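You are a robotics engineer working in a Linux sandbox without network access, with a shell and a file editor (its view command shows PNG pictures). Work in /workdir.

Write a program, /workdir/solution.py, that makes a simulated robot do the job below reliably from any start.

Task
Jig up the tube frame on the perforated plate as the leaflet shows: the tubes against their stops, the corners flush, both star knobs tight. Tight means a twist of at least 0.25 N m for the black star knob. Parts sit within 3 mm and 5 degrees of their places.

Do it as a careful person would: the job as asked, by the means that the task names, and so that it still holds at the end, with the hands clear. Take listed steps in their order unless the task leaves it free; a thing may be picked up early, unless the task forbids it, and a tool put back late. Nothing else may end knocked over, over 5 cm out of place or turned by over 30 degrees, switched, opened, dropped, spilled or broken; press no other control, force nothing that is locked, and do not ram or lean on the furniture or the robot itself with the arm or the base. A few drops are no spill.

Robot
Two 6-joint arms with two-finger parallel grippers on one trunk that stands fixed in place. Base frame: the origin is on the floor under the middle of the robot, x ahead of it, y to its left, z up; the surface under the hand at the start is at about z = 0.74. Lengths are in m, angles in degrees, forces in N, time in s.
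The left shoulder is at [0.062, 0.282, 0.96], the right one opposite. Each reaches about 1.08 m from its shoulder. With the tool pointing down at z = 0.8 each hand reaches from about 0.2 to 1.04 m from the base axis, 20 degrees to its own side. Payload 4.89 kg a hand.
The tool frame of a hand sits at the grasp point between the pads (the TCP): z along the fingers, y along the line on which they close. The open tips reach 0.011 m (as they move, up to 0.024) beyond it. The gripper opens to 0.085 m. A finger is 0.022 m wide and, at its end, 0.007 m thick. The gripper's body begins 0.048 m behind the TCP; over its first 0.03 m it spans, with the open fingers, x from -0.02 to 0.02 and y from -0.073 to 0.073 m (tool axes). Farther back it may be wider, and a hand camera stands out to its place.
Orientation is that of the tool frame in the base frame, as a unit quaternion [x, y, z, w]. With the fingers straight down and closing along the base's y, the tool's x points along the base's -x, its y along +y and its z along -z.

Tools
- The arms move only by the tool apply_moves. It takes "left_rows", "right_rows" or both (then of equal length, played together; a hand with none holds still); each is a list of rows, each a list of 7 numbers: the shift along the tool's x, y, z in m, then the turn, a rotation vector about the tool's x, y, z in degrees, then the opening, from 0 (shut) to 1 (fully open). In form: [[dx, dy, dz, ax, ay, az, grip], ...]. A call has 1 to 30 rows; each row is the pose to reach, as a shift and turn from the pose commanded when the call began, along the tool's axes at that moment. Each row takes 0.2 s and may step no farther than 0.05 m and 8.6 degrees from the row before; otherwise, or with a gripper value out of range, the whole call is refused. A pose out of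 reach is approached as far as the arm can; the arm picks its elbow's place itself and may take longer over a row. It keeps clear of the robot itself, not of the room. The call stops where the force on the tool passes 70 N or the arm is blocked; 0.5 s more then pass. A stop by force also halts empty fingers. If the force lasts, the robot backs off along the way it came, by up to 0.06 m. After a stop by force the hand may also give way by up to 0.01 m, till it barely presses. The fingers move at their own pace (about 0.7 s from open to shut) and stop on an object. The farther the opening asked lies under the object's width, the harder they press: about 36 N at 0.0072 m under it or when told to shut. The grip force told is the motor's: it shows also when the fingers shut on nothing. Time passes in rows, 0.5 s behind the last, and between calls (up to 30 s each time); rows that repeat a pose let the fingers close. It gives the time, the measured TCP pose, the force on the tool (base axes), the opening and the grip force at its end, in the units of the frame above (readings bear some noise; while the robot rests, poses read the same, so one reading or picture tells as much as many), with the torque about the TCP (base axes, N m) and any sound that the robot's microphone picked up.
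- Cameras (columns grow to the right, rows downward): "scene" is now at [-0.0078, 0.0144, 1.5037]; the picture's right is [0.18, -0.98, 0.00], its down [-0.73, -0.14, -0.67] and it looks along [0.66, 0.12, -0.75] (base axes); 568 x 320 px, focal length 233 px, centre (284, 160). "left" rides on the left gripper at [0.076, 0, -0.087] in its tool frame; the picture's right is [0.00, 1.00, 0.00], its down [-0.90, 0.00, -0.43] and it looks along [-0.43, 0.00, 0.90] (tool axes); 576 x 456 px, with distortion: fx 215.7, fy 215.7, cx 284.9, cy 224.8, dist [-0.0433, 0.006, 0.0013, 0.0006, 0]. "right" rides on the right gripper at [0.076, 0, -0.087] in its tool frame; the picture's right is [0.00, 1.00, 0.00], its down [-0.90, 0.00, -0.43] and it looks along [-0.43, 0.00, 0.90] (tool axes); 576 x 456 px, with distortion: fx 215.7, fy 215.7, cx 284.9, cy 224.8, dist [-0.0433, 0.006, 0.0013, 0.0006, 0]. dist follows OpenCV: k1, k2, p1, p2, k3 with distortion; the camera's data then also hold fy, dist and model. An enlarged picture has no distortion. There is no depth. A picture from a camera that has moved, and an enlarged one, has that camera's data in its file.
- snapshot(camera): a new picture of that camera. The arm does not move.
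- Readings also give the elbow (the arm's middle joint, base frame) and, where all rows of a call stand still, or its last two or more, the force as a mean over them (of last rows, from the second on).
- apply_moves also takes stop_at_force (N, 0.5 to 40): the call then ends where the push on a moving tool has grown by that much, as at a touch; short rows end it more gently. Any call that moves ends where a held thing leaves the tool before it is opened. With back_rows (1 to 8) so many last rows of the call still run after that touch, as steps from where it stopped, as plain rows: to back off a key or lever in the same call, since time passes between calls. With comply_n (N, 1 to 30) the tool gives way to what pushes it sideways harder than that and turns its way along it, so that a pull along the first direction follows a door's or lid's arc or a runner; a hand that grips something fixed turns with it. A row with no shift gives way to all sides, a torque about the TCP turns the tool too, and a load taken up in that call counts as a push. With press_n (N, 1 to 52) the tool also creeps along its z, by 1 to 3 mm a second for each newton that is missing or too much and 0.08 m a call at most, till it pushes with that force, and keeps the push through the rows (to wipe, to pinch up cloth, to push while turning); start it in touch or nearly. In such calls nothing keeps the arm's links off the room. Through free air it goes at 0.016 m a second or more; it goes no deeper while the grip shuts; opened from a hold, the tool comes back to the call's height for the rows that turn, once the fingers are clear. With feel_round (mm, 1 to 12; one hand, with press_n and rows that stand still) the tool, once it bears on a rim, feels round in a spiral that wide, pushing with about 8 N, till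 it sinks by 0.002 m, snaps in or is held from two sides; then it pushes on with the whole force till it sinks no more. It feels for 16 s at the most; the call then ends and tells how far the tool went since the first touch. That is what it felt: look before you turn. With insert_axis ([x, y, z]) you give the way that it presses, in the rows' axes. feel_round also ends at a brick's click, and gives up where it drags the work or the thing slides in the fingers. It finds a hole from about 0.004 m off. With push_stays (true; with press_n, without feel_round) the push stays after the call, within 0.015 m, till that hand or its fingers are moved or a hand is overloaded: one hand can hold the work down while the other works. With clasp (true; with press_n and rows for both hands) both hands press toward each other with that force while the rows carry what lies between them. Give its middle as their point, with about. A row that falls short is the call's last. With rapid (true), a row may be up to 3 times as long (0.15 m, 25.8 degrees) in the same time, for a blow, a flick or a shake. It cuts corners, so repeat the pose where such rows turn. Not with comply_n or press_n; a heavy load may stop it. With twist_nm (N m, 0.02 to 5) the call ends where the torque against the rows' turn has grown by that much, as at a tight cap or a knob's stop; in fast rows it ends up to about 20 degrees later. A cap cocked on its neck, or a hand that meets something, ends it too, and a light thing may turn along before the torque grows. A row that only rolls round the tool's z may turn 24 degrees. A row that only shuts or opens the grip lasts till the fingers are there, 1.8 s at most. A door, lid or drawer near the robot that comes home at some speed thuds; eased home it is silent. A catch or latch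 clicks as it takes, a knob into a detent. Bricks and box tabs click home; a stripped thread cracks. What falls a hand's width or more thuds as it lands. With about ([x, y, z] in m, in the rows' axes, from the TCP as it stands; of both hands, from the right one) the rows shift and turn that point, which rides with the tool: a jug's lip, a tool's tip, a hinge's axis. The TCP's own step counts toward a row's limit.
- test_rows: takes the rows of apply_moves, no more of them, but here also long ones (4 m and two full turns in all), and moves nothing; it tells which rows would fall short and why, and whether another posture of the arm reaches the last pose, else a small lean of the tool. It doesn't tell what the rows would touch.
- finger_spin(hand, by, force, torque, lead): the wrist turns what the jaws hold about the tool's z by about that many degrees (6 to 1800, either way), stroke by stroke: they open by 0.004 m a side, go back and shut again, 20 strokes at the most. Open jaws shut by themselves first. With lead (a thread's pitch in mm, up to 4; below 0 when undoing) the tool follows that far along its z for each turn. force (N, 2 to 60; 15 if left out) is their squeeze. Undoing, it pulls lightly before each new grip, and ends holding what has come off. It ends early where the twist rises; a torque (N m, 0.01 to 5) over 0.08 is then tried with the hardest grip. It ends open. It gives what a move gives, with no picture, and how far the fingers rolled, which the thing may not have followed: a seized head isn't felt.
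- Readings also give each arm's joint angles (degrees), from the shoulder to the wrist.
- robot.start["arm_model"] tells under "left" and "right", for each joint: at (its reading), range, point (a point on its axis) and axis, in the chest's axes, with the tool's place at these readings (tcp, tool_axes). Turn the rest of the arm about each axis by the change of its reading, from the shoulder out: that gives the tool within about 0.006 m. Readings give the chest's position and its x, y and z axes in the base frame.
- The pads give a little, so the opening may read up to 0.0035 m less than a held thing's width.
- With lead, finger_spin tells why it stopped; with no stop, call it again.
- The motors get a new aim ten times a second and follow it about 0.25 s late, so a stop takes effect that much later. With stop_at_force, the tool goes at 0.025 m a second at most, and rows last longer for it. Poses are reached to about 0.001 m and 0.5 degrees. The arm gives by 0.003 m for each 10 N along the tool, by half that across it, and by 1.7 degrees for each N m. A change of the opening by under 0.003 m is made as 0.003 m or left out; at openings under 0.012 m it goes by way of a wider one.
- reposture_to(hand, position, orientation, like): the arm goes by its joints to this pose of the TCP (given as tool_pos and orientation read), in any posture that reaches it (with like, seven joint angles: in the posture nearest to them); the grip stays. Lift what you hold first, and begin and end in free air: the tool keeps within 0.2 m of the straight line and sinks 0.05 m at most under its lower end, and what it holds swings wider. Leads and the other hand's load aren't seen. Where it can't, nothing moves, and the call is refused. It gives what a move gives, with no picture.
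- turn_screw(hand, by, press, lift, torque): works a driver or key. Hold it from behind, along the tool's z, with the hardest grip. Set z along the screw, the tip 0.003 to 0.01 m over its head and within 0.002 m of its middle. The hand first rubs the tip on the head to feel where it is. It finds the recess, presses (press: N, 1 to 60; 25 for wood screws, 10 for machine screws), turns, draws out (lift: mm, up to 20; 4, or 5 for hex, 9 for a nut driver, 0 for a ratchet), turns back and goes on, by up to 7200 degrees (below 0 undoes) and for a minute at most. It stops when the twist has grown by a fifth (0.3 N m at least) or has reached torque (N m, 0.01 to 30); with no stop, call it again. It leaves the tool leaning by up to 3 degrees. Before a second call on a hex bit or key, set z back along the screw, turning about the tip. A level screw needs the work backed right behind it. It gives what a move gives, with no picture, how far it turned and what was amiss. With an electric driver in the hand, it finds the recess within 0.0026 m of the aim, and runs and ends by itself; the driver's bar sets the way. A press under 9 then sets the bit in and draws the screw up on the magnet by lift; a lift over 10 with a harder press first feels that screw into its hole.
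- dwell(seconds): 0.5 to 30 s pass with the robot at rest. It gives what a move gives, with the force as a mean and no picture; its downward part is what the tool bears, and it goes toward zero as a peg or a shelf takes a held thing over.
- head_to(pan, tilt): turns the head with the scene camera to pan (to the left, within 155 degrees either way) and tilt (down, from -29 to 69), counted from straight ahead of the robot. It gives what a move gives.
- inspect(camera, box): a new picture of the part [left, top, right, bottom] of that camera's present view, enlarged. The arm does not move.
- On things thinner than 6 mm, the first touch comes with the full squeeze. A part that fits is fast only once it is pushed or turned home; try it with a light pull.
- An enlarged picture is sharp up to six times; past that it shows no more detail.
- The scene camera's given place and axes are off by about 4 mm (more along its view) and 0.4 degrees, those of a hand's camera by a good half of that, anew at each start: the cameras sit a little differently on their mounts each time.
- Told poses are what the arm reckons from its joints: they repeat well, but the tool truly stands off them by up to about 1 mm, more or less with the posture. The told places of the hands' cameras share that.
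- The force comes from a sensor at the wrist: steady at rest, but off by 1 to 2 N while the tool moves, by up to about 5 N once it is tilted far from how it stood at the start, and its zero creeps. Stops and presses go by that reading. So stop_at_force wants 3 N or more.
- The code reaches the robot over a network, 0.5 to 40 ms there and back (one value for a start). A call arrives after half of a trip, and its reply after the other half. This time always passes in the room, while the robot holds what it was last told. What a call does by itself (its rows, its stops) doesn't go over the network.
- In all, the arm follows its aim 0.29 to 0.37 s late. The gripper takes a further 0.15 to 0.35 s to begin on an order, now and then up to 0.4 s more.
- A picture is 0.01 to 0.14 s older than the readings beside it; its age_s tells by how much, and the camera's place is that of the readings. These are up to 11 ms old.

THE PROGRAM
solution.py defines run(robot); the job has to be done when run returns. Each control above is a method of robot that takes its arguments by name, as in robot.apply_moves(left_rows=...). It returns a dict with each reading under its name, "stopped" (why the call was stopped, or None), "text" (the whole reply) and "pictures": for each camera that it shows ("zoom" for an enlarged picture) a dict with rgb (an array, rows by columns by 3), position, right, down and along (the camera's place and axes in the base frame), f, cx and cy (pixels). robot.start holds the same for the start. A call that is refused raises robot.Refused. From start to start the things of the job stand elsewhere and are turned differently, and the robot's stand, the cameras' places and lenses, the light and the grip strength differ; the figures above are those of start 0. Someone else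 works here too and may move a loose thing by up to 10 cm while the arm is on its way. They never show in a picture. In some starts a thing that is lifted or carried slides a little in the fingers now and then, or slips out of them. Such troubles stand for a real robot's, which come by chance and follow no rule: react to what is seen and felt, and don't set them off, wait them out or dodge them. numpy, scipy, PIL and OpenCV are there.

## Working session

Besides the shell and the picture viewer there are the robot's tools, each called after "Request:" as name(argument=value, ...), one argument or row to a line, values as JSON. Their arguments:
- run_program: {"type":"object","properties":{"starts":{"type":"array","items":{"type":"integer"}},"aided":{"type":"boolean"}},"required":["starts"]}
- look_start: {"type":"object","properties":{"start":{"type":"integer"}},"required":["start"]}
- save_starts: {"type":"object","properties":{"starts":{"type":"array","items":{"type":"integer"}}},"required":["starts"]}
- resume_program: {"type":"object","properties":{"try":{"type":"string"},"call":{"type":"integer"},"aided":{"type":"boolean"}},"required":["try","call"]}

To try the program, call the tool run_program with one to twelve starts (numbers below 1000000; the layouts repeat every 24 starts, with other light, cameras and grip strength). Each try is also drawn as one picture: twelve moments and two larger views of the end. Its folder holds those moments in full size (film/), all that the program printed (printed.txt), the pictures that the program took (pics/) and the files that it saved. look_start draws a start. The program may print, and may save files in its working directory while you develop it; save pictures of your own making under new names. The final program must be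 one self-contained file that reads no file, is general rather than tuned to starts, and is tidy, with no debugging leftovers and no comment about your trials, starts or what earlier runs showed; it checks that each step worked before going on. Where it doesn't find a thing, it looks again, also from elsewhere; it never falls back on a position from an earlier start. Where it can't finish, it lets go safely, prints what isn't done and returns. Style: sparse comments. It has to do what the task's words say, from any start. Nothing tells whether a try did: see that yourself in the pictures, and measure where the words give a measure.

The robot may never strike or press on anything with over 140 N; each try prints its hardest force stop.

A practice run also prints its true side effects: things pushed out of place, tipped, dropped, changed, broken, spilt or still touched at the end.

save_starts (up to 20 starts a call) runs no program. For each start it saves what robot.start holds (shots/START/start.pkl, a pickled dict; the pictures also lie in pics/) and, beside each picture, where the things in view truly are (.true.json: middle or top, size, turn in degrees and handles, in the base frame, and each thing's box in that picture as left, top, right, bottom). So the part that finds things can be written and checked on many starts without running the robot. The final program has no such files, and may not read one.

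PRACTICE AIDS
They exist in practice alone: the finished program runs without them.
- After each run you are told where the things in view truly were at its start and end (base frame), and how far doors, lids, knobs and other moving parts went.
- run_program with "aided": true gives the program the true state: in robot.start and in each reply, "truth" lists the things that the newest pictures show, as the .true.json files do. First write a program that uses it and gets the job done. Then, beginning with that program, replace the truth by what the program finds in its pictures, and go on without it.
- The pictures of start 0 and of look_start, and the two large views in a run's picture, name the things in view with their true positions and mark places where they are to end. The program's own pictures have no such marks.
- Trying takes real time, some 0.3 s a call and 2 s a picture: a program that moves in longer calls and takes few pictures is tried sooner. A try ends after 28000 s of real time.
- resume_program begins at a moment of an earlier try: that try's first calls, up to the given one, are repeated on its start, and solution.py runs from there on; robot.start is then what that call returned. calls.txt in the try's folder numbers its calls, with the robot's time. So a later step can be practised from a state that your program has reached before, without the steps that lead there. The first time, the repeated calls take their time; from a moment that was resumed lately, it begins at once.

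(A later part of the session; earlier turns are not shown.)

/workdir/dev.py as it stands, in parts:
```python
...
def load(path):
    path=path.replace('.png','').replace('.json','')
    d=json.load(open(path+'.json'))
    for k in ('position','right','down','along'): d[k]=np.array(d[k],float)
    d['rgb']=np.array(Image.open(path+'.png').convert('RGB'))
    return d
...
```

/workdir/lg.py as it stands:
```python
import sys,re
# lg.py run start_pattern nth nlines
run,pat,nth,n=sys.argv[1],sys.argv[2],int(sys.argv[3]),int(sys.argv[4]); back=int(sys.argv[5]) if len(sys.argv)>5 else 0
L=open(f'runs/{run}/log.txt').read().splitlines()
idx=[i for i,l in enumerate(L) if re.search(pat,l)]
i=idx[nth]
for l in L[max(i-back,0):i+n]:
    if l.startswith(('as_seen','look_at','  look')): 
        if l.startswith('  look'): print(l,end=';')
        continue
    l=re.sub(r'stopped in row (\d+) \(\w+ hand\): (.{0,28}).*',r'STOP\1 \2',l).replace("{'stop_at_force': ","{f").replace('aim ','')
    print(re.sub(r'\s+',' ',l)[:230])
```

Request:
run_program(
  starts=[60,66,67,1,4,5,7,9,10,13,18,20],
  aided=true,
)

```text
start 60: the program ran to its end; ended at 1706 s after 733 calls; force stops 0; side effects: none; picture: runs/038_start60/film.png
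truly, at the start (base frame, m): silver stop middle [0.57, 0.23, 0.766], turned -90.0 degrees; silver stop middle [0.564, 0.14, 0.76], turned -17.0 degrees; silver stop middle [0.62, 0.23, 0.766], turned -90.0 degrees; silver stop middle [0.612, 0.14, 0.76], turned -52.0 degrees; silver stop middle [0.67, 0.23, 0.766], turned -90.0 degrees; silver stop middle [0.67, 0.18, 0.766], turned -90.0 degrees; brass locating pin middle [0.789, 0.235, 0.751], turned -90.0 degrees; brass locating pin middle [0.552, -0.004, 0.764], turned 9.0 degrees; long square tube middle [0.697, -0.261, 0.752], turned -172.0 degrees; short square tube middle [0.618, -0.427, 0.752], turned 5.0 degrees; orange clamp bar middle [0.655, 0.305, 0.746], turned -83.0 degrees; thrust ring middle [0.836, 0.339, 0.744], turned 145.0 degrees; long square tube middle [0.69, -0.334, 0.752], turned 1.0 degrees; short square tube middle [0.829, -0.421, 0.752], turned 9.0 degrees; orange clamp bar middle [0.709, 0.449, 0.746], turned 60.0 degrees; thrust ring middle [0.589, 0.384, 0.744], turned -116.0 degrees
truly, at the end (base frame, m): silver stop middle [0.795, -0.15, 0.784], turned -125.0 degrees; silver stop middle [0.595, -0.15, 0.784], turned -92.0 degrees; silver stop middle [0.795, 0.05, 0.784], turned -98.0 degrees; silver stop middle [0.595, 0.05, 0.784], turned -113.0 degrees; silver stop middle [0.695, -0.2, 0.784], turned -90.0 degrees; silver stop middle [0.695, 0.1, 0.784], turned -81.0 degrees; brass locating pin middle [0.745, -0.05, 0.788], turned -169.0 degrees; brass locating pin middle [0.645, -0.05, 0.788], turned 32.0 degrees; long square tube middle [0.77, -0.05, 0.794], turned -90.0 degrees; short square tube middle [0.695, 0.075, 0.794], turned 0.0 degrees; orange clamp bar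 middle [0.695, 0.051, 0.813], turned -90.0 degrees; thrust ring middle [0.695, 0.05, 0.823], turned 115.0 degrees; long square tube middle [0.62, -0.049, 0.794], turned 90.0 degrees; short square tube middle [0.694, -0.175, 0.794], turned 0.0 degrees; orange clamp bar middle [0.695, -0.151, 0.813], turned 89.0 degrees; thrust ring middle [0.695, -0.15, 0.823], turned -134.0 degrees
DROPPED stop at [-125  280  136]; looking again
STUDY stop g0.82 at [-125  280   26] -> stop t0 m1.29 | true t0 err [0 0 0]
stopped in row 4 (left hand): the held thing left the tool; the commanded pose is now the measured one; looking again
STUDY bar g0.79 at [ 14 498   6] -> bar t0 m1.79 | true t0 err [-1  0  0]
DROPPED ring at [-80 301 142]; looking again
STUDY ring g0.71 at [-77 286  28] -> ring t0 m1.25 | true t0 err [ 0 -1  0]
the knob was missed; looking again
STUDY knob g0.71 at [ 85 306  13] -> knob t0 m1.33
DROPPED knob at [ 18 -73 172]; looking again
STUDY knob g0.58 at [-42 -54  83] -> None
STUDY knob g0.46 at [ 40 -34  66] -> None
STUDY knob g0.40 at [-42  34  66] -> None
STUDY knob g0.38 at [36 62 88] -> None
STUDY knob g0.32 at [ 16 -66  66] -> None
no knob is within reach; looking again
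STUDY knob g0.49 at [-44 -56  83] -> None
STUDY knob g0.40 at [-46  62  83] -> None
STUDY knob g0.39 at [ 40 -34  66] -> None
STUDY knob g0.34 at [  2 -54  83] -> None
STUDY knob g0.29 at [46 36 57] -> None
STUDY knob g0.21 at [-4 70 61] -> None
SKIP knob
The frame is jigged up and both knobs are tight.

start 66: the program ran to its end; ended at 1925 s after 905 calls; force stops 0; side effects: none; picture: runs/038_start66/film.png
truly, at the start (base frame, m): silver stop middle [0.511, 0.397, 0.752], turned -90.0 degrees; silver stop middle [0.56, 0.34, 0.76], turned 96.0 degrees; silver stop middle [0.62, 0.43, 0.766], turned -90.0 degrees; silver stop middle [0.62, 0.38, 0.766], turned -90.0 degrees; silver stop middle [0.67, 0.43, 0.766], turned -90.0 degrees; silver stop middle [0.67, 0.38, 0.766], turned -90.0 degrees; brass locating pin middle [0.587, 0.666, 0.764], turned 130.0 degrees; brass locating pin middle [0.862, 0.406, 0.764], turned -121.0 degrees; long square tube middle [0.715, -0.044, 0.752], turned 8.0 degrees; short square tube middle [0.674, -0.264, 0.752], turned 174.0 degrees; orange clamp bar middle [0.607, 0.501, 0.746], turned -96.0 degrees; thrust ring middle [0.999, 0.357, 0.744], turned 109.0 degrees; long square tube middle [0.689, -0.156, 0.752], turned 8.0 degrees; short square tube middle [0.86, -0.167, 0.752], turned 86.0 degrees; orange clamp bar middle [0.604, 0.587, 0.746], turned -98.0 degrees; thrust ring middle [0.839, 0.616, 0.744], turned -68.0 degrees
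truly, at the end (base frame, m): silver stop middle [0.795, 0.05, 0.784], turned -113.0 degrees; silver stop middle [0.795, 0.25, 0.784], turned -101.0 degrees; silver stop middle [0.695, 0.0, 0.784], turned -145.0 degrees; silver stop middle [0.595, 0.25, 0.784], turned -100.0 degrees; silver stop middle [0.695, 0.3, 0.784], turned -135.0 degrees; silver stop middle [0.595, 0.05, 0.784], turned -112.0 degrees; brass locating pin middle [0.745, 0.15, 0.788], turned 175.0 degrees; brass locating pin middle [0.645, 0.15, 0.788], turned -143.0 degrees; long square tube middle [0.62, 0.15, 0.794], turned -90.0 degrees; short square tube middle [0.695, 0.275, 0.794], turned 179.0 degrees; orange clamp bar middle [0.694, 0.25, 0.813], turned -90.0 degrees; thrust ring middle [0.695, 0.05, 0.823], turned 100.0 degrees; long square tube middle [0.77, 0.149, 0.794], turned -90.0 degrees; short square tube middle [0.696, 0.024, 0.794], turned 0.0 degrees; orange clamp bar middle [0.695, 0.051, 0.813], turned -90.0 degrees; thrust ring middle [0.696, 0.25, 0.823], turned -97.0 degrees
DROPPED stop at [-136  190  102]; looking again
STUDY stop g0.80 at [-178  185   12] -> stop t90 m1.19 | true t90 err [ 0  1 -1]
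the stop is no longer there; looking again
STUDY stop g0.79 at [-178  185   12] -> stop t90 m1.15 | true t90 err [ 0  1 -1]
STUDY stop g0.72 at [ 60 354  12] -> stop t90 m1.10 | true t90 err [0 1 0]
DROPPED stop at [ 63 295 101]; looking again
STUDY stop g0.69 at [ 72 239  12] -> stop t90 m1.28 | true t90 err [ 0  0 -1]
stopped in row 1 (left hand): the held thing left the tool; the commanded pose is now the measured one; looking again
STUDY stop g0.70 at [ 80 228  12] -> stop t90 m1.28 | true t90 err [ 1  0 -1]
DROPPED stop at [-29 519  74]; looking again
STUDY stop g0.72 at [-30 519  20] -> stop t0 m1.23 | true t0 err [0 1 0]
stopped in row 5 (left hand): the held thing left the tool; the commanded pose is now the measured one; looking again
STUDY pin g0.77 at [-128  543   13] -> pin t80 m1.28 | true t79 err [0 1 1]
PLAN drag long tube [  20 -194   12] c2.5
DROPPED short tube at [ -64 -409  153]; looking again
STUDY short tube g0.75 at [ -37 -409   12] -> short tube t0 m1.55 | true t0 err [1 0 0]
stopped in row 5 (left hand): the held thing left the tool; the commanded pose is now the measured one; looking again
STUDY ring g0.64 at [143 459   4] -> ring t0 m1.26 | true t0 err [0 0 0]
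the hand fell short; looking again
STUDY ring g0.67 at [304 207   4] -> ring t0 m1.32 | true t0 err [1 0 0]
The frame is jigged up and both knobs are tight.

start 67: the program ran to its end; ended at 1460 s after 727 calls; force stops 0; side effects: none; picture: runs/038_start67/film.png
truly, at the start (base frame, m): silver stop middle [0.413, 0.295, 0.76], turned 146.0 degrees; silver stop middle [0.448, 0.18, 0.76], turned 172.0 degrees; silver stop middle [0.52, 0.28, 0.766], turned -90.0 degrees; silver stop middle [0.52, 0.23, 0.766], turned -90.0 degrees; silver stop middle [0.57, 0.28, 0.766], turned -90.0 degrees; silver stop middle [0.57, 0.23, 0.766], turned -90.0 degrees; brass locating pin middle [0.724, 0.444, 0.764], turned -2.0 degrees; brass locating pin middle [0.757, 0.386, 0.764], turned 60.0 degrees; long square tube middle [0.63, -0.207, 0.752], turned 11.0 degrees; short square tube middle [0.457, -0.46, 0.752], turned -115.0 degrees; orange clamp bar middle [0.53, 0.355, 0.746], turned -91.0 degrees; thrust ring middle [0.434, 0.549, 0.744], turned 33.0 degrees; long square tube middle [0.581, -0.285, 0.752], turned -4.0 degrees; short square tube middle [0.627, -0.356, 0.752], turned 3.0 degrees; orange clamp bar middle [0.537, 0.439, 0.746], turned -85.0 degrees; thrust ring middle [0.675, 0.361, 0.744], turned 155.0 degrees
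truly, at the end (base frame, m): silver stop middle [0.695, -0.1, 0.784], turned -156.0 degrees; silver stop middle [0.495, 0.1, 0.784], turned 90.0 degrees; silver stop middle [0.695, 0.1, 0.784], turned -98.0 degrees; silver stop middle [0.495, -0.1, 0.784], turned -113.0 degrees; silver stop middle [0.595, -0.15, 0.784], turned -124.0 degrees; silver stop middle [0.595, 0.15, 0.784], turned -90.0 degrees; brass locating pin middle [0.545, 0.0, 0.788], turned -47.0 degrees; brass locating pin middle [0.645, 0.0, 0.788], turned -20.0 degrees; long square tube middle [0.52, 0.001, 0.794], turned 90.0 degrees; short square tube middle [0.594, -0.126, 0.794], turned -180.0 degrees; orange clamp bar middle [0.595, 0.1, 0.813], turned -90.0 degrees; thrust ring middle [0.595, -0.1, 0.823], turned -35.0 degrees; long square tube middle [0.67, 0.0, 0.794], turned 90.0 degrees; short square tube middle [0.596, 0.125, 0.794], turned 0.0 degrees; orange clamp bar middle [0.596, -0.1, 0.813], turned -90.0 degrees; thrust ring middle [0.595, 0.099, 0.823], turned 126.0 degrees
DROPPED stop at [-182  294  135]; looking again
STUDY stop g0.72 at [-183  336   12] -> stop t90 m1.21 | true t90 err [ 0 -1 -1]
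DROPPED pin at [162 385 140]; looking again
STUDY pin g0.78 at [175 419  11] -> pin t90 m1.30 | true t90 err [ 0 -1  0]
something is in the way of the long tube; looking again
STUDY long tube g0.80 at [ -42 -234   12] -> long tube t0 m1.70 | true t0 err [0 0 0]
DROPPED short tube at [-151 -490  153]; looking again
STUDY short tube g0.77 at [-164 -444   12] -> short tube t0 m1.73 | true t180 err [0 0 0]
stopped in row 5 (right hand): the held thing left the tool; the commanded pose is now the measured one; looking again
STUDY cross plate g0.73 at [  66 -493    5] -> cross plate t0 m1.71
DROPPED knob at [ 67 172 153]; looking again
STUDY knob g0.64 at [ 67 170  55] -> knob t0 m0.90
The frame is jigged up and both knobs are tight.

start 1: the program ran to its end; ended at 1438 s after 666 calls; force stops 0; side effects: none; picture: runs/038_start1/film.png
truly, at the start (base frame, m): silver stop middle [0.67, 0.23, 0.766], turned -90.0 degrees; silver stop middle [0.67, 0.18, 0.766], turned -90.0 degrees; silver stop middle [0.72, 0.23, 0.766], turned -90.0 degrees; silver stop middle [0.72, 0.18, 0.766], turned -90.0 degrees; silver stop middle [0.77, 0.23, 0.766], turned -90.0 degrees; silver stop middle [0.8, 0.137, 0.76], turned 101.0 degrees; brass locating pin middle [1.008, 0.143, 0.764], turned -10.0 degrees; brass locating pin middle [0.937, -0.052, 0.764], turned 89.0 degrees; long square tube middle [0.763, -0.272, 0.752], turned 4.0 degrees; short square tube middle [0.702, -0.403, 0.752], turned -5.0 degrees; orange clamp bar middle [0.806, 0.296, 0.746], turned 92.0 degrees; thrust ring middle [0.623, 0.147, 0.744], turned -52.0 degrees; long square tube middle [0.767, -0.334, 0.752], turned 1.0 degrees; short square tube middle [0.94, -0.491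, 0.752], turned -174.0 degrees; orange clamp bar middle [0.781, 0.438, 0.746], turned 134.0 degrees; thrust ring middle [0.974, 0.399, 0.744], turned -82.0 degrees
truly, at the end (base frame, m): silver stop middle [0.795, -0.2, 0.784], turned -90.0 degrees; silver stop middle [0.695, -0.15, 0.784], turned -113.0 degrees; silver stop middle [0.895, -0.15, 0.784], turned -83.0 degrees; silver stop middle [0.695, 0.05, 0.784], turned -90.0 degrees; silver stop middle [0.895, 0.05, 0.784], turned -88.0 degrees; silver stop middle [0.795, 0.1, 0.784], turned 146.0 degrees; brass locating pin middle [0.745, -0.05, 0.788], turned -25.0 degrees; brass locating pin middle [0.845, -0.05, 0.788], turned 153.0 degrees; long square tube middle [0.87, -0.049, 0.794], turned 90.0 degrees; short square tube middle [0.794, 0.075, 0.794], turned 0.0 degrees; orange clamp bar middle [0.796, 0.05, 0.813], turned 90.0 degrees; thrust ring middle [0.795, 0.05, 0.823], turned -51.0 degrees; long square tube middle [0.72, -0.05, 0.794], turned 90.0 degrees; short square tube middle [0.795, -0.175, 0.794], turned -180.0 degrees; orange clamp bar middle [0.796, -0.15, 0.813], turned 90.0 degrees; thrust ring middle [0.796, -0.15, 0.823], turned -120.0 degrees
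DROPPED stop at [-25 281 102]; looking again
STUDY stop g0.69 at [-24 281  26] -> stop t0 m1.10 | true t0 err [0 0 0]
DROPPED stop at [-78 283 107]; looking again
STUDY stop g0.68 at [-74 282  26] -> stop t0 m1.15 | true t0 err [ 1 -1  0]
DROPPED stop at [-19 152 166]; looking again
STUDY stop g0.59 at [-21 165  62] -> stop t0 m0.91 | true t0 err [0 0 0]
DROPPED pin at [139  -3 103]; looking again
STUDY pin g0.70 at [209 -51  11] -> pin t90 m1.19 | true t90 err [ 0 -3  0]
PLAN pluck pin [209 -51  11] c9.9
The frame is jigged up and both knobs are tight.

start 4: the program ran to its end; ended at 1441 s after 747 calls; force stops 0; side effects: none; picture: runs/038_start4/film.png
truly, at the start (base frame, m): silver stop middle [0.417, 0.303, 0.76], turned 64.0 degrees; silver stop middle [0.397, 0.211, 0.752], turned 92.0 degrees; silver stop middle [0.52, 0.28, 0.766], turned -90.0 degrees; silver stop middle [0.52, 0.23, 0.766], turned -90.0 degrees; silver stop middle [0.57, 0.28, 0.766], turned -90.0 degrees; silver stop middle [0.57, 0.23, 0.766], turned -90.0 degrees; brass locating pin middle [0.521, 0.51, 0.764], turned 19.0 degrees; brass locating pin middle [0.788, 0.27, 0.764], turned -163.0 degrees; long square tube middle [0.554, -0.203, 0.752], turned -11.0 degrees; short square tube middle [0.481, -0.369, 0.752], turned 134.0 degrees; orange clamp bar middle [0.531, 0.359, 0.746], turned -90.0 degrees; thrust ring middle [0.589, 0.527, 0.744], turned 41.0 degrees; long square tube middle [0.576, -0.279, 0.752], turned 2.0 degrees; short square tube middle [0.849, -0.351, 0.752], turned 141.0 degrees; orange clamp bar middle [0.494, 0.421, 0.746], turned -92.0 degrees; thrust ring middle [0.776, 0.378, 0.744], turned 162.0 degrees
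truly, at the end (base frame, m): silver stop middle [0.695, 0.1, 0.784], turned 56.0 degrees; silver stop middle [0.695, -0.1, 0.784], turned -27.0 degrees; silver stop middle [0.595, -0.15, 0.784], turned -124.0 degrees; silver stop middle [0.495, 0.1, 0.784], turned -87.0 degrees; silver stop middle [0.595, 0.15, 0.784], turned -124.0 degrees; silver stop middle [0.495, -0.1, 0.784], turned -100.0 degrees; brass locating pin middle [0.645, 0.0, 0.788], turned 96.0 degrees; brass locating pin middle [0.545, 0.0, 0.788], turned 167.0 degrees; long square tube middle [0.52, 0.0, 0.794], turned -90.0 degrees; short square tube middle [0.595, 0.125, 0.794], turned 180.0 degrees; orange clamp bar middle [0.595, -0.1, 0.813], turned -90.0 degrees; thrust ring middle [0.594, -0.1, 0.823], turned -18.0 degrees; long square tube middle [0.67, 0.0, 0.794], turned 90.0 degrees; short square tube middle [0.594, -0.126, 0.794], turned -180.0 degrees; orange clamp bar middle [0.596, 0.1, 0.813], turned -90.0 degrees; thrust ring middle [0.595, 0.1, 0.823], turned 132.0 degrees
DROPPED stop at [-75 231 102]; looking again
STUDY stop g0.84 at [-76 231  26] -> stop t0 m1.37 | true t0 err [0 0 0]
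DROPPED stop at [ 90 460 123]; looking again
STUDY stop g0.76 at [119 432  12] -> stop t90 m1.18 | true t90 err [ 0 -1 -1]
DROPPED pin at [-74 511 144]; looking again
STUDY pin g0.75 at [-77 553  11] -> pin t90 m1.31 | true t90 err [0 0 0]
stopped in row 3 (left hand): the held thing left the tool; the commanded pose is now the measured one; looking again
STUDY pin g0.78 at [-174  534   11] -> pin t90 m1.27 | true t90 err [0 0 0]
stopped in row 5 (right hand): the held thing left the tool; the commanded pose is now the measured one; looking again
STUDY cross plate g0.79 at [ -58 -378    5] -> cross plate t0 m1.86
DROPPED bar at [-110  422  118]; looking again
STUDY bar g0.79 at [-101  420    6] -> bar t0 m1.87 | true t0 err [-1  0  0]
The frame is jigged up and both knobs are tight.

start 5: the simulator could not run this start; take another

start 7: the simulator could not run this start; take another

start 9: the simulator could not run this start; take another

start 10: the program ran to its end; ended at 1573 s after 770 calls; force stops 0; side effects: none; picture: runs/038_start10/film.png
truly, at the start (base frame, m): silver stop middle [0.509, 0.287, 0.752], turned -87.0 degrees; silver stop middle [0.57, 0.23, 0.766], turned -90.0 degrees; silver stop middle [0.62, 0.28, 0.766], turned -90.0 degrees; silver stop middle [0.62, 0.23, 0.766], turned -90.0 degrees; silver stop middle [0.67, 0.28, 0.766], turned -90.0 degrees; silver stop middle [0.704, 0.194, 0.76], turned 165.0 degrees; brass locating pin middle [0.538, 0.428, 0.764], turned -178.0 degrees; brass locating pin middle [0.529, -0.042, 0.764], turned -127.0 degrees; long square tube middle [0.703, -0.217, 0.752], turned -2.0 degrees; short square tube middle [0.655, -0.369, 0.752], turned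 -8.0 degrees; orange clamp bar middle [0.63, 0.355, 0.746], turned -91.0 degrees; thrust ring middle [0.656, 0.428, 0.744], turned -154.0 degrees; long square tube middle [0.713, -0.295, 0.752], turned -2.0 degrees; short square tube middle [0.927, -0.389, 0.752], turned 173.0 degrees; orange clamp bar middle [0.769, 0.537, 0.746], turned -140.0 degrees; thrust ring middle [0.782, 0.336, 0.744], turned -84.0 degrees
truly, at the end (base frame, m): silver stop middle [0.795, 0.1, 0.784], turned 19.0 degrees; silver stop middle [0.595, 0.1, 0.784], turned -99.0 degrees; silver stop middle [0.595, -0.1, 0.784], turned -123.0 degrees; silver stop middle [0.795, -0.1, 0.784], turned -56.0 degrees; silver stop middle [0.695, 0.15, 0.784], turned -135.0 degrees; silver stop middle [0.695, -0.15, 0.784], turned 169.0 degrees; brass locating pin middle [0.745, 0.0, 0.788], turned 152.0 degrees; brass locating pin middle [0.645, 0.0, 0.788], turned -135.0 degrees; long square tube middle [0.77, 0.0, 0.794], turned 90.0 degrees; short square tube middle [0.695, 0.125, 0.794], turned 0.0 degrees; orange clamp bar middle [0.696, 0.1, 0.813], turned -90.0 degrees; thrust ring middle [0.695, -0.1, 0.823], turned 168.0 degrees; long square tube middle [0.62, 0.0, 0.794], turned 90.0 degrees; short square tube middle [0.695, -0.126, 0.794], turned 180.0 degrees; orange clamp bar middle [0.695, -0.1, 0.813], turned -90.0 degrees; drilled cross plate middle [0.695, 0.0, 0.795], turned -90.0 degrees
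DROPPED stop at [-90  32 124]; looking again
STUDY stop g0.76 at [-186  287   12] -> stop t90 m1.02 | true t90 err [ 0 -1  0]
STUDY stop g0.48 at [-89  34  62] -> stop t0 m0.95 | true t0 err [0 0 0]
the stop is no longer there; looking again
STUDY stop g0.59 at [ 406 -642   12] -> None
STUDY stop g0.50 at [-50 -33  54] -> stop t90 m1.03 | true t90 err [ 0 -1 -1]
DROPPED stop at [  6  53 165]; looking again
STUDY stop g0.77 at [-186  287   12] -> stop t90 m1.03 | true t90 err [ 0 -1  0]
STUDY stop g0.76 at [  70 -348   12] -> stop t90 m1.15 | true t90 err [ 1 -1 -1]
STUDY stop g0.55 at [ 7 62 62] -> stop t0 m1.18 | true t0 err [ 1 -1  0]
DROPPED ring at [ 87 336 137]; looking again
STUDY ring g0.67 at [ 85 329   4] -> ring t0 m1.13 | true t0 err [ 0 -1  0]
DROPPED knob at [194 228 148]; looking again
STUDY knob g0.77 at [168 312  13] -> knob t180 m1.25
The frame is jigged up and both knobs are tight.

start 13: the simulator could not run this start; take another

start 18: the simulator could not run this start; take another

start 20: the program ran to its end; ended at 1323 s after 683 calls; force stops 0; side effects: none; picture: runs/038_start20/film.png
truly, at the start (base frame, m): silver stop middle [0.578, 0.304, 0.76], turned 107.0 degrees; silver stop middle [0.575, 0.145, 0.76], turned 12.0 degrees; silver stop middle [0.67, 0.28, 0.766], turned -90.0 degrees; silver stop middle [0.692, 0.191, 0.76], turned 159.0 degrees; silver stop middle [0.72, 0.28, 0.766], turned -90.0 degrees; silver stop middle [0.72, 0.23, 0.766], turned -90.0 degrees; brass locating pin middle [0.656, 0.549, 0.764], turned -178.0 degrees; brass locating pin middle [0.984, 0.363, 0.764], turned -82.0 degrees; long square tube middle [0.754, -0.225, 0.752], turned -2.0 degrees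; short square tube middle [0.626, -0.385, 0.752], turned -26.0 degrees; orange clamp bar middle [0.693, 0.357, 0.746], turned -94.0 degrees; thrust ring middle [0.581, 0.213, 0.744], turned 156.0 degrees; long square tube middle [0.757, -0.274, 0.752], turned -2.0 degrees; short square tube middle [0.978, -0.254, 0.752], turned 170.0 degrees; orange clamp bar middle [0.887, 0.558, 0.746], turned -65.0 degrees; thrust ring middle [0.704, 0.474, 0.744], turned 88.0 degrees
truly, at the end (base frame, m): silver stop middle [0.845, -0.1, 0.784], turned 145.0 degrees; silver stop middle [0.645, 0.1, 0.784], turned 5.0 degrees; silver stop middle [0.845, 0.1, 0.784], turned -104.0 degrees; silver stop middle [0.645, -0.1, 0.784], turned 90.0 degrees; silver stop middle [0.745, -0.15, 0.784], turned -135.0 degrees; silver stop middle [0.745, 0.15, 0.784], turned -98.0 degrees; brass locating pin middle [0.695, 0.0, 0.788], turned 137.0 degrees; brass locating pin middle [0.795, 0.0, 0.788], turned 88.0 degrees; long square tube middle [0.82, 0.001, 0.794], turned 90.0 degrees; short square tube middle [0.745, 0.125, 0.794], turned 0.0 degrees; orange clamp bar middle [0.745, 0.1, 0.813], turned -90.0 degrees; thrust ring middle [0.745, 0.1, 0.823], turned 134.0 degrees; long square tube middle [0.67, 0.0, 0.794], turned 90.0 degrees; short square tube middle [0.745, -0.125, 0.794], turned -180.0 degrees; orange clamp bar middle [0.746, -0.1, 0.813], turned -90.0 degrees; thrust ring middle [0.745, -0.1, 0.823], turned 43.0 degrees
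DROPPED stop at [-171  304  114]; looking again
STUDY stop g0.67 at [-178  335   12] -> stop t90 m1.21 | true t90 err [ 0  0 -1]
DROPPED pin at [236 362 164]; looking again
STUDY pin g0.63 at [210 312  11] -> pin t90 m1.28 | true t90 err [0 0 0]
DROPPED short tube at [-147 -370  122]; looking again
STUDY short tube g0.78 at [-115 -385   12] -> short tube t0 m1.67 | true t0 err [0 0 0]
the short tube was missed; looking again
STUDY short tube g0.66 at [ 309 -234   12] -> short tube t0 m1.47 | true t0 err [0 0 0]
DROPPED short tube at [ 260 -225  155]; looking again
STUDY short tube g0.68 at [ 299 -235   12] -> short tube t0 m1.66 | true t0 err [-1  0  0]
The frame is jigged up and both knobs are tight.
```

```bash
cd /workdir; ls runs | grep 038; for s in 5 7 9 13 18; do ls runs/038_start$s 2>&1 | head; tail -3 runs/038_start$s/log.txt 2>/dev/null| cut -c1-200; cat runs/038_start$s/printed.txt 2>/dev/null | tail -5; done; grep -h rss runs/038*/log.txt; df -h . | tail -1; du -sh runs; python - <<'E'
import pickle,numpy as np
for s in (1,4,5,7,9,10):
    st=pickle.load(open(f'shots/{s}/start.pkl','rb'))
    print(s,np.random.default_rng(int(st["pictures"]["left"]["rgb"].mean()*1000)+11).random())
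E
```

```text
038_start1
038_start10
038_start13
038_start18
038_start20
038_start4
038_start5
038_start60
038_start66
038_start67
038_start7
038_start9
events.pkl
log.txt
pics
printed.txt
solution.py
views.pkl
  look #97
  t618.1 r n7  aim [ 0.6911 -0.1249  0.9703] [0.  0.1] w85.2 F[0.2 0.5 0.7] T[-0.07  0.02  0.02]  
  look #98
DROPPED stop at [101 106 101]; looking again
STUDY stop g0.47 at [-106 -114   86] -> None
STUDY stop g0.47 at [98 80 54] -> stop t90 m1.01 | true t90 err [ 1  0 -1]
PLAN drag long tube [ -43 -201   12] c2.7
DROPPED long tube at [ -75 -224  128]; looking again
events.pkl
log.txt
pics
printed.txt
solution.py
views.pkl
  look #85
  t507.5 r n5  aim [ 0.7335 -0.2706  0.8375] [90.1 45.1] w84.8 F[-0.4  3.2 -0.1] T[-0.25 -0.07 -0.12]  
  look #86
DROPPED stop at [ 85 -69 164]; looking again
STUDY stop g0.58 at [ 32 -85  54] -> stop t90 m1.13 | true t90 err [ 0  0 -1]
FORCED stop t90 class (5, 0) w0.04 o0.052 c6.8/7.9
PLAN pluck stop [ 32 -85  54] c7.9
DROPPED pin at [-157  -82  101]; looking again
events.pkl
log.txt
pics
printed.txt
solution.py
views.pkl
  t472.9 r n8  aim [ 0.6955 -0.4296  1.0501] [-0.1  0. ] w85.2 F[0.7 0.7 0.4] T[-0.09  0.09  0.02]  
  look #79
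search 10x#70
the pin was missed; looking again
STUDY pin g0.73 at [ 24 352  11] -> pin t90 m1.23 | true t90 err [1 0 0]
FORCED pin t90 class (-4, 0) w0.022 o0.045 c4.9/7.1
PLAN pluck pin [ 24 352  11] c7.1
the pin is no longer there; looking again
events.pkl
log.txt
pics
printed.txt
solution.py
views.pkl
  look #88
  t532.8 l n7  aim [0.5427 0.57   0.9696] [0. 0.] w85.2 F[-0.1 -0.3  0.1] T[ 0.04 -0.03 -0.01]  
  look #89
STUDY stop g0.45 at [-104 -114   79] -> None
STUDY stop g0.45 at [-10  34  62] -> stop t0 m1.02 | true t0 err [0 0 0]
DROPPED stop at [-75 280 106]; looking again
STUDY stop g0.66 at [-75 279  26] -> stop t0 m1.20 | true t0 err [0 0 0]
DROPPED pin at [-123  408  169]; looking again
events.pkl
log.txt
pics
printed.txt
solution.py
views.pkl
empty_hand
  t492.4 l n3  aim [0.5862 0.6644 0.9506] [37.6  0.1] w23.8 F[ 0.5 -0.6 -0.1] T[ 0.08  0.09 -0.01]  
  t496.1 l n14  aim [0.6956 0.1705 1.0492] [-0.   0.3] w85.1 F[ 0.4 -0.2  0.1] T[ 0.01  0.07 -0.01]  
DROPPED stop at [-133  186  104]; looking again
STUDY stop g0.77 at [-180  163   12] -> stop t90 m1.16 | true t90 err [-1  0 -1]
DROPPED pin at [-28  25 141]; looking again
STUDY pin g0.58 at [-39  14  66] -> pin t0 m1.27 | true t0 err [-1  0  0]
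DROPPED pin at [-107  515  163]; looking again
rss 408 cpu 270
rss 409 cpu 262
rss 410 cpu 208
rss 403 cpu 266
rss 405 cpu 1132
rss 401 cpu 328
rss 405 cpu 277
/dev/vda        252G  9.0G   73G  12% /
7.6G	runs
1 0.5113131202809867
4 0.6294609887213661
5 0.7466108967777879
7 0.3369274386723766
9 0.35427440933397636
10 0.8039020338912796
```

```bash
cd /workdir && for s in 60 66 67 1 4 5 7 9 10 13 18 20; do echo $s $(stat -c '%w' runs/038_start$s/log.txt | cut -c12-19) $(stat -c '%y' runs/038_start$s/log.txt | cut -c12-19); done; free -m | head -2; dmesg 2>/dev/null | tail -3; python lg.py 038_start66 'fell short' 0 3 22 | cut -c1-220
```

```text
60 05:53:48 06:54:30
66 05:53:47 06:46:12
67 05:53:48 06:40:37
1 05:54:58 06:40:31
4 05:56:06 06:41:38
5 05:53:48 06:08:09
7 05:54:59 06:07:22
9 05:56:06 06:08:05
10 05:54:55 06:41:56
13 05:55:00 06:07:13
18 05:56:06 06:09:10
20 05:55:56 06:37:56
               total        used        free      shared  buff/cache   available
Mem:            3984         357        3537          13         337        3626
 t1457.1 l n14 [0.6962 0.2502 0.8803] [-7.5 -0.2] w26.8 F[ 0.6 0. -0.3] T[0.01 0.07 0. ] 
  look #206; held ring d [ 0.42 -0.13 0. ] turn [ 0. 0. -0.] alt [ 1.4 -0.2 -2.1]
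 -> as_seen <ring [0.6949 0.25 0.8235] b0.0 t0 m0.00>
 t1459.0 l n3 [0.6941 0.2499 0.8803] [-8. 0.3] w26.8 F[ 0.6 0.1 -0.5] T[-0.01 0.06 -0.02] 
insert [ 0.6946 0.2499 0.8441 -7.643 0.0449]
 t1462.5 l n13 {f8} [0.695 0.2499 0.8444] [-7.5 0. ] w26.8 F[ 0.4 -0.3 1.2] T[ 0.05 -0.01 -0.01] STOP13 the force on the tool change
 -> insert True
 t1464.0 l n1 [0.695 0.2499 0.8444] [-7.5 0. ] w38.0 F[ 0.3 -0.1 0.3] T[ 0.02 0. -0.01] 
check <ring [0.6962 0.2497 0.8235] b0.0 t0 m0.00> [ 0.695 0.2499 0.9044 -7.4529 0.0223]
 t1465.1 l n1 [0.695 0.25 0.8624] [-7.6 -0.2] w38.0 F[ 0.1 -0.8 0. ] T[ 0.12 -0.03 -0.03] 
 t1466.8 l n4 [0.6946 0.25 0.9042] [-7.5 0.4] w38.0 F[ 0.4 -0.5 -0.2] T[ 0.07 0.02 -0.02] 
  look #207; -> as_seen <ring [0.6952 0.25 0.8235] b0.0 t0 m0.00>
 confirmed <ring [0.6955 0.2501 0.8235] b0.0 t0 m0.47> d [0.3 0.08 0. ]
step_toward <ring [0.6957 0.0497 0.8235] b0.0 t0 m0.00>
take [left <ring [1.0002 0.3566 0.7445] b0.0 t0 m0.48> pick[ 1.0008 0.3564 0.7667 -22.643 12. ] place[ 0.6963 0.0494 0.8457 -22.643 12. ] open0.038 c3.1]
 t1470.7 l n3 [0.6945 0.2495 0.9865] [-7.5 0.2] w38.0 F[ 0.6 -0.2 -0.2] T[ 0.05 0.06 -0.03] 
 t1473.3 l n10 [0.9933 0.3551 0.9861] [-22.2 12.1] w38.0 F[-0.5 -0.1 0.5] T[ 0.02 -0.09 0.01] 
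 t1474.4 l n2 [0.9938 0.355 0.9855] [-22.2 12.1] w38.0 F[-0.7 -0.1 0.7] T[ 0.03 -0.11 0.01] 
 ! take Surprise('the hand fell short')
 ! step_toward Surprise('the hand fell short')
look_again 0
```

```bash
cd /workdir && ls && wc -l src/*.py && cat build.sh inj.sh
```

```text
build.sh
crops.py
dd.py
dev.py
ds.py
ed.py
ends.py
inj.sh
kn.py
lg.py
lib.py
lib0.py
mont.py
phys.py
pics
plot.py
runs
rv.py
shots
slips.py
solution.py
src
src_021
src_023
src_024
src_026
src_027
src_031
src_034
src_036
start0
t1.py
t2.py
t3.py
t4.py
t5.py
t6.py
t7.py
t8.py
t_14.py
t_60.py
t_a.py
t_carry.py
t_chk.py
t_conf.py
t_dbg.py
t_drop.py
t_edge.py
t_find.py
t_held.py
t_held2.py
t_mc.py
t_place.py
t_plan.py
t_st.py
t_sus.py
t_syn.py
t_tr.py
t_x.py
v
x_debug.py
x_drop.py
x_far.py
x_inject.py
x_pluck.py
x_probe.py
x_survey.py
x_t.py
  372 src/p1_geometry.py
  252 src/p2_camera.py
  317 src/p3_finding.py
  168 src/p4_arm.py
  368 src/p5_planner.py
  525 src/p6_job.py
 2002 total
#!/bin/sh
cd /workdir; cat src/p[0-9]_*.py > lib.py; cat lib.py $1 > solution.py
#!/bin/sh
# inj.sh "SEED=0;MOST=9;LATE=.3;UNTIL=99;CHANCE={};FORCED=0"
cd /workdir; cat src/p[0-9]_*.py > lib.py; (cat lib.py x_debug.py x_inject.py x_pluck.py; echo "$1") > solution.py
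```

```bash
cd /workdir && cat src/p4_arm.py
```

```text
# ---------------------------------------------------------------- arms
# An aim is [x, y, z, yaw, lean]: the fingers always close along a level line, and lean
# tips them about that line, away from the hand's camera.

WRIST = np.array([0, 0, -0.24])


def aim_at(point, yaw=0.0, lean=0.0):
    return np.array([*point, yaw, lean], float)


def tool_pose(aim):
    return Pose(aim[:3], rot_z(aim[3]) @ rot_y(-aim[4]) @ DOWN)


def aim_of(tool, near_yaw):
    yaw = near_yaw + wrap(heading(tool.R[:, 1]) - 90 - near_yaw)
    ahead = rot_z(-yaw) @ tool.R[:, 2]
    return aim_at(tool.p, yaw, np.degrees(np.arctan2(ahead[0], -ahead[2])))


def shifted(aim, shift):
    return aim + np.r_[shift, 0, 0]


def raised(aim, by):
    return shifted(aim, UP * by)


def backed(aim):
    return shifted(aim, -0.06 * tool_pose(aim).R[:, 2])


def at_height(aim, z):
    return raised(aim, z - aim[2])


class Arm:
    def __init__(self, robot, side):
        self.robot, self.side = robot, side
        self.sign = 1 if side == "left" else -1
        start = robot.start
        model = start["arm_model"][side]
        used = [i for i, (low, high) in enumerate(model["range"]) if high > low]
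        chest = Pose(start["chest position"], np.array(start["chest axes"]).T)
        self.used = used
        self.home = np.array(model["at"])[used]
        self.limits = np.array(model["range"])[used]
        self.points = chest.to_world(np.array(model["point"])[used])
        self.axes = unit(np.array(model["axis"])[used] @ chest.R.T)
        self.home_tool = chest @ Pose(model["tcp"], np.array(model["tool_axes"]).T)
        self.read(start)
        self.grip = min(self.opening / FULL_OPENING, 1.0)
        self.mount = None
        self.lens = View(start["pictures"][side])
        self.camera_on_tool = self.tool.inverse() @ self.lens.told

    def read(self, reply):
        orientation = Rotation.from_quat(reply[self.side + "_orientation"])
        self.tool = Pose(reply[self.side + "_tool_pos"], orientation.as_matrix())
        self.torque = np.array(reply[self.side + "_wrist_torque"])
        self.opening = reply[self.side + "_gripper_width"]
        self.joints = np.array(reply[self.side + "_joint angles"])[self.used]
        self.aim = aim_of(self.tool, self.sign * (self.joints[5] - self.joints[0]))
        return reply

    def easy_yaw(self, point):
        """The yaw at which the last joint is in the middle of its range."""
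        return heading(point - self.points[0]) + self.sign * 10

    def near(self, aim):
        """A quick test: the wrist is near enough to the shoulder, and clear of the trunk and the other arm."""
        wrist = tool_pose(aim).to_world(WRIST)
        return wrist[0] > 0.36 and self.sign * wrist[1] > -0.26 and apart(wrist, self.points[0]) < 0.94

    def solve(self, aim):
        """Joint angles for the aim in the arm's working posture, or None beyond its reach."""
        goal = tool_pose(aim)
        swing = -self.sign * self.easy_yaw(goal.to_world(WRIST))
        joints = np.array([swing, 25, 85, 110, 90, swing + self.sign * aim[3]], float)
        for _ in range(25):
            links, columns = Pose([0, 0, 0]), []
            for point, axis, R in zip(self.points, self.axes, turn(self.axes * (joints - self.home)[:, None])):
                columns.append((links.to_world(point), links.R @ axis))
                links = links @ Pose(point - R @ point, R)
            tool = links @ self.home_tool
            error = np.r_[goal.p - tool.p, 0.3 * np.radians(turn_of(goal.R @ tool.R.T))]
            if np.linalg.norm(error) < 0.5 * MM:
                within = (joints > self.limits[:, 0] + 8).all() and (joints < self.limits[:, 1] - 8).all()
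                return joints if within and joints[2] > 18 else None
            points, axes = (np.array(c) for c in zip(*columns))
            J = np.hstack([np.cross(axes, tool.p - points), 0.3 * axes]).T
            step = np.degrees(np.linalg.solve(J.T @ J + 1e-5 * np.eye(6), J.T @ error))
            joints += step * min(1, 25 / abs(step).max())
        return None

    def reaches(self, *aims):
        return all(self.near(aim) and self.solve(aim) is not None for aim in aims)

    def nearest(self, aim):
        """The aim, drawn in and leaning out by as much as it takes to reach it."""
        aim = aim.copy()
        for _ in range(20):
            if not self.reaches(aim):
                aim[:2] -= 0.012 * unit(aim[:2] - self.points[0][:2])
                aim[4] += 1.5
        return aim

    def play(self, rows, **options):
        rows = [[float(v) for v in row] + [float(self.grip)] for row in rows]
        return self.read(self.robot.apply_moves(**{self.side + "_rows": rows}, **options))

    def press_down(self, rows, **options):
        self.play(rows, press_n=10, insert_axis=[float(v) for v in self.tool.R.T @ -UP], **options)

    def row_to(self, aim):
        step = self.tool.inverse() @ tool_pose(aim)
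        return np.r_[step.p, turn_of(step.R)]

    def move(self, *aims, step=0.045, settle=1, **options):
        """Go through the aims on straight lines. Gives the reason if the move was stopped."""
        path, here = [], self.aim
        for aim in aims:
            change = aim - here
            count = max(np.linalg.norm(change[:3]) / step, np.hypot(*change[3:]) / 8)
            if count > 0.02 or aim is aims[-1]:
                shares = np.linspace(0, 1, int(np.ceil(count + 1e-6)) + 1)[1:]
                if count > 0.4 and not options:
                    shares = np.insert(shares, -1, 1 - 0.2 / len(shares))
                path += [here + share * change for share in shares]
            here = aim
        path += [here] * settle
        while path:
            part, path = path[:30], path[30:]
            while abs(part[-1][3] - self.aim[3]) > 170 or abs(np.array(part)[:, 3] - self.aim[3]).max() > 170:
                path.insert(0, part.pop())
            stopped = self.play([self.row_to(aim) for aim in part], **options)["stopped"]
            short = np.linalg.norm(self.tool.p - part[-1][:3])
            if not stopped and 6 * MM < short < 15 * MM:
                stopped = self.play([self.row_to(part[-1])] * 2, **options)["stopped"]
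            if stopped or np.linalg.norm(self.tool.p - part[-1][:3]) > 6 * MM:
                return stopped or "the hand fell short"
        return None

    def roll(self, angle, sink=0.0, step=22, **options):
        count = int(np.ceil(abs(angle) / step))
        return self.play([[0, 0, sink * k / count, 0, 0, angle * k / count] for k in range(1, count + 1)], **options)

    def set_opening(self, opening):
        self.grip = min(opening / FULL_OPENING, 1.0)

    def fingers_to(self, opening):
        self.set_opening(opening)
        self.play([np.zeros(6)])

    def look(self, points=None, box=None):
        """An enlarged picture of the box, or of what lies round the points."""
        if box is None:
            uv = self.lens.project(np.asarray(points), self.tool @ self.camera_on_tool)
            size = np.array(self.lens.rgb.shape[1::-1])
            low, high = np.clip(uv.min(0), 0, size), np.clip(uv.max(0), 0, size)
            half = np.clip(((high - low) / size).max(), 1 / 6, 1) * size / 2
            middle = np.clip((low + high) / 2, half, size - half)
            box = [*(middle - half), *(middle + half)]
        reply = self.robot.inspect(camera=self.side, box=[int(round(v)) for v in box])
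        return View(reply["pictures"]["zoom"], self.mount, self.tool, self.opening, self.lens.wood)
```

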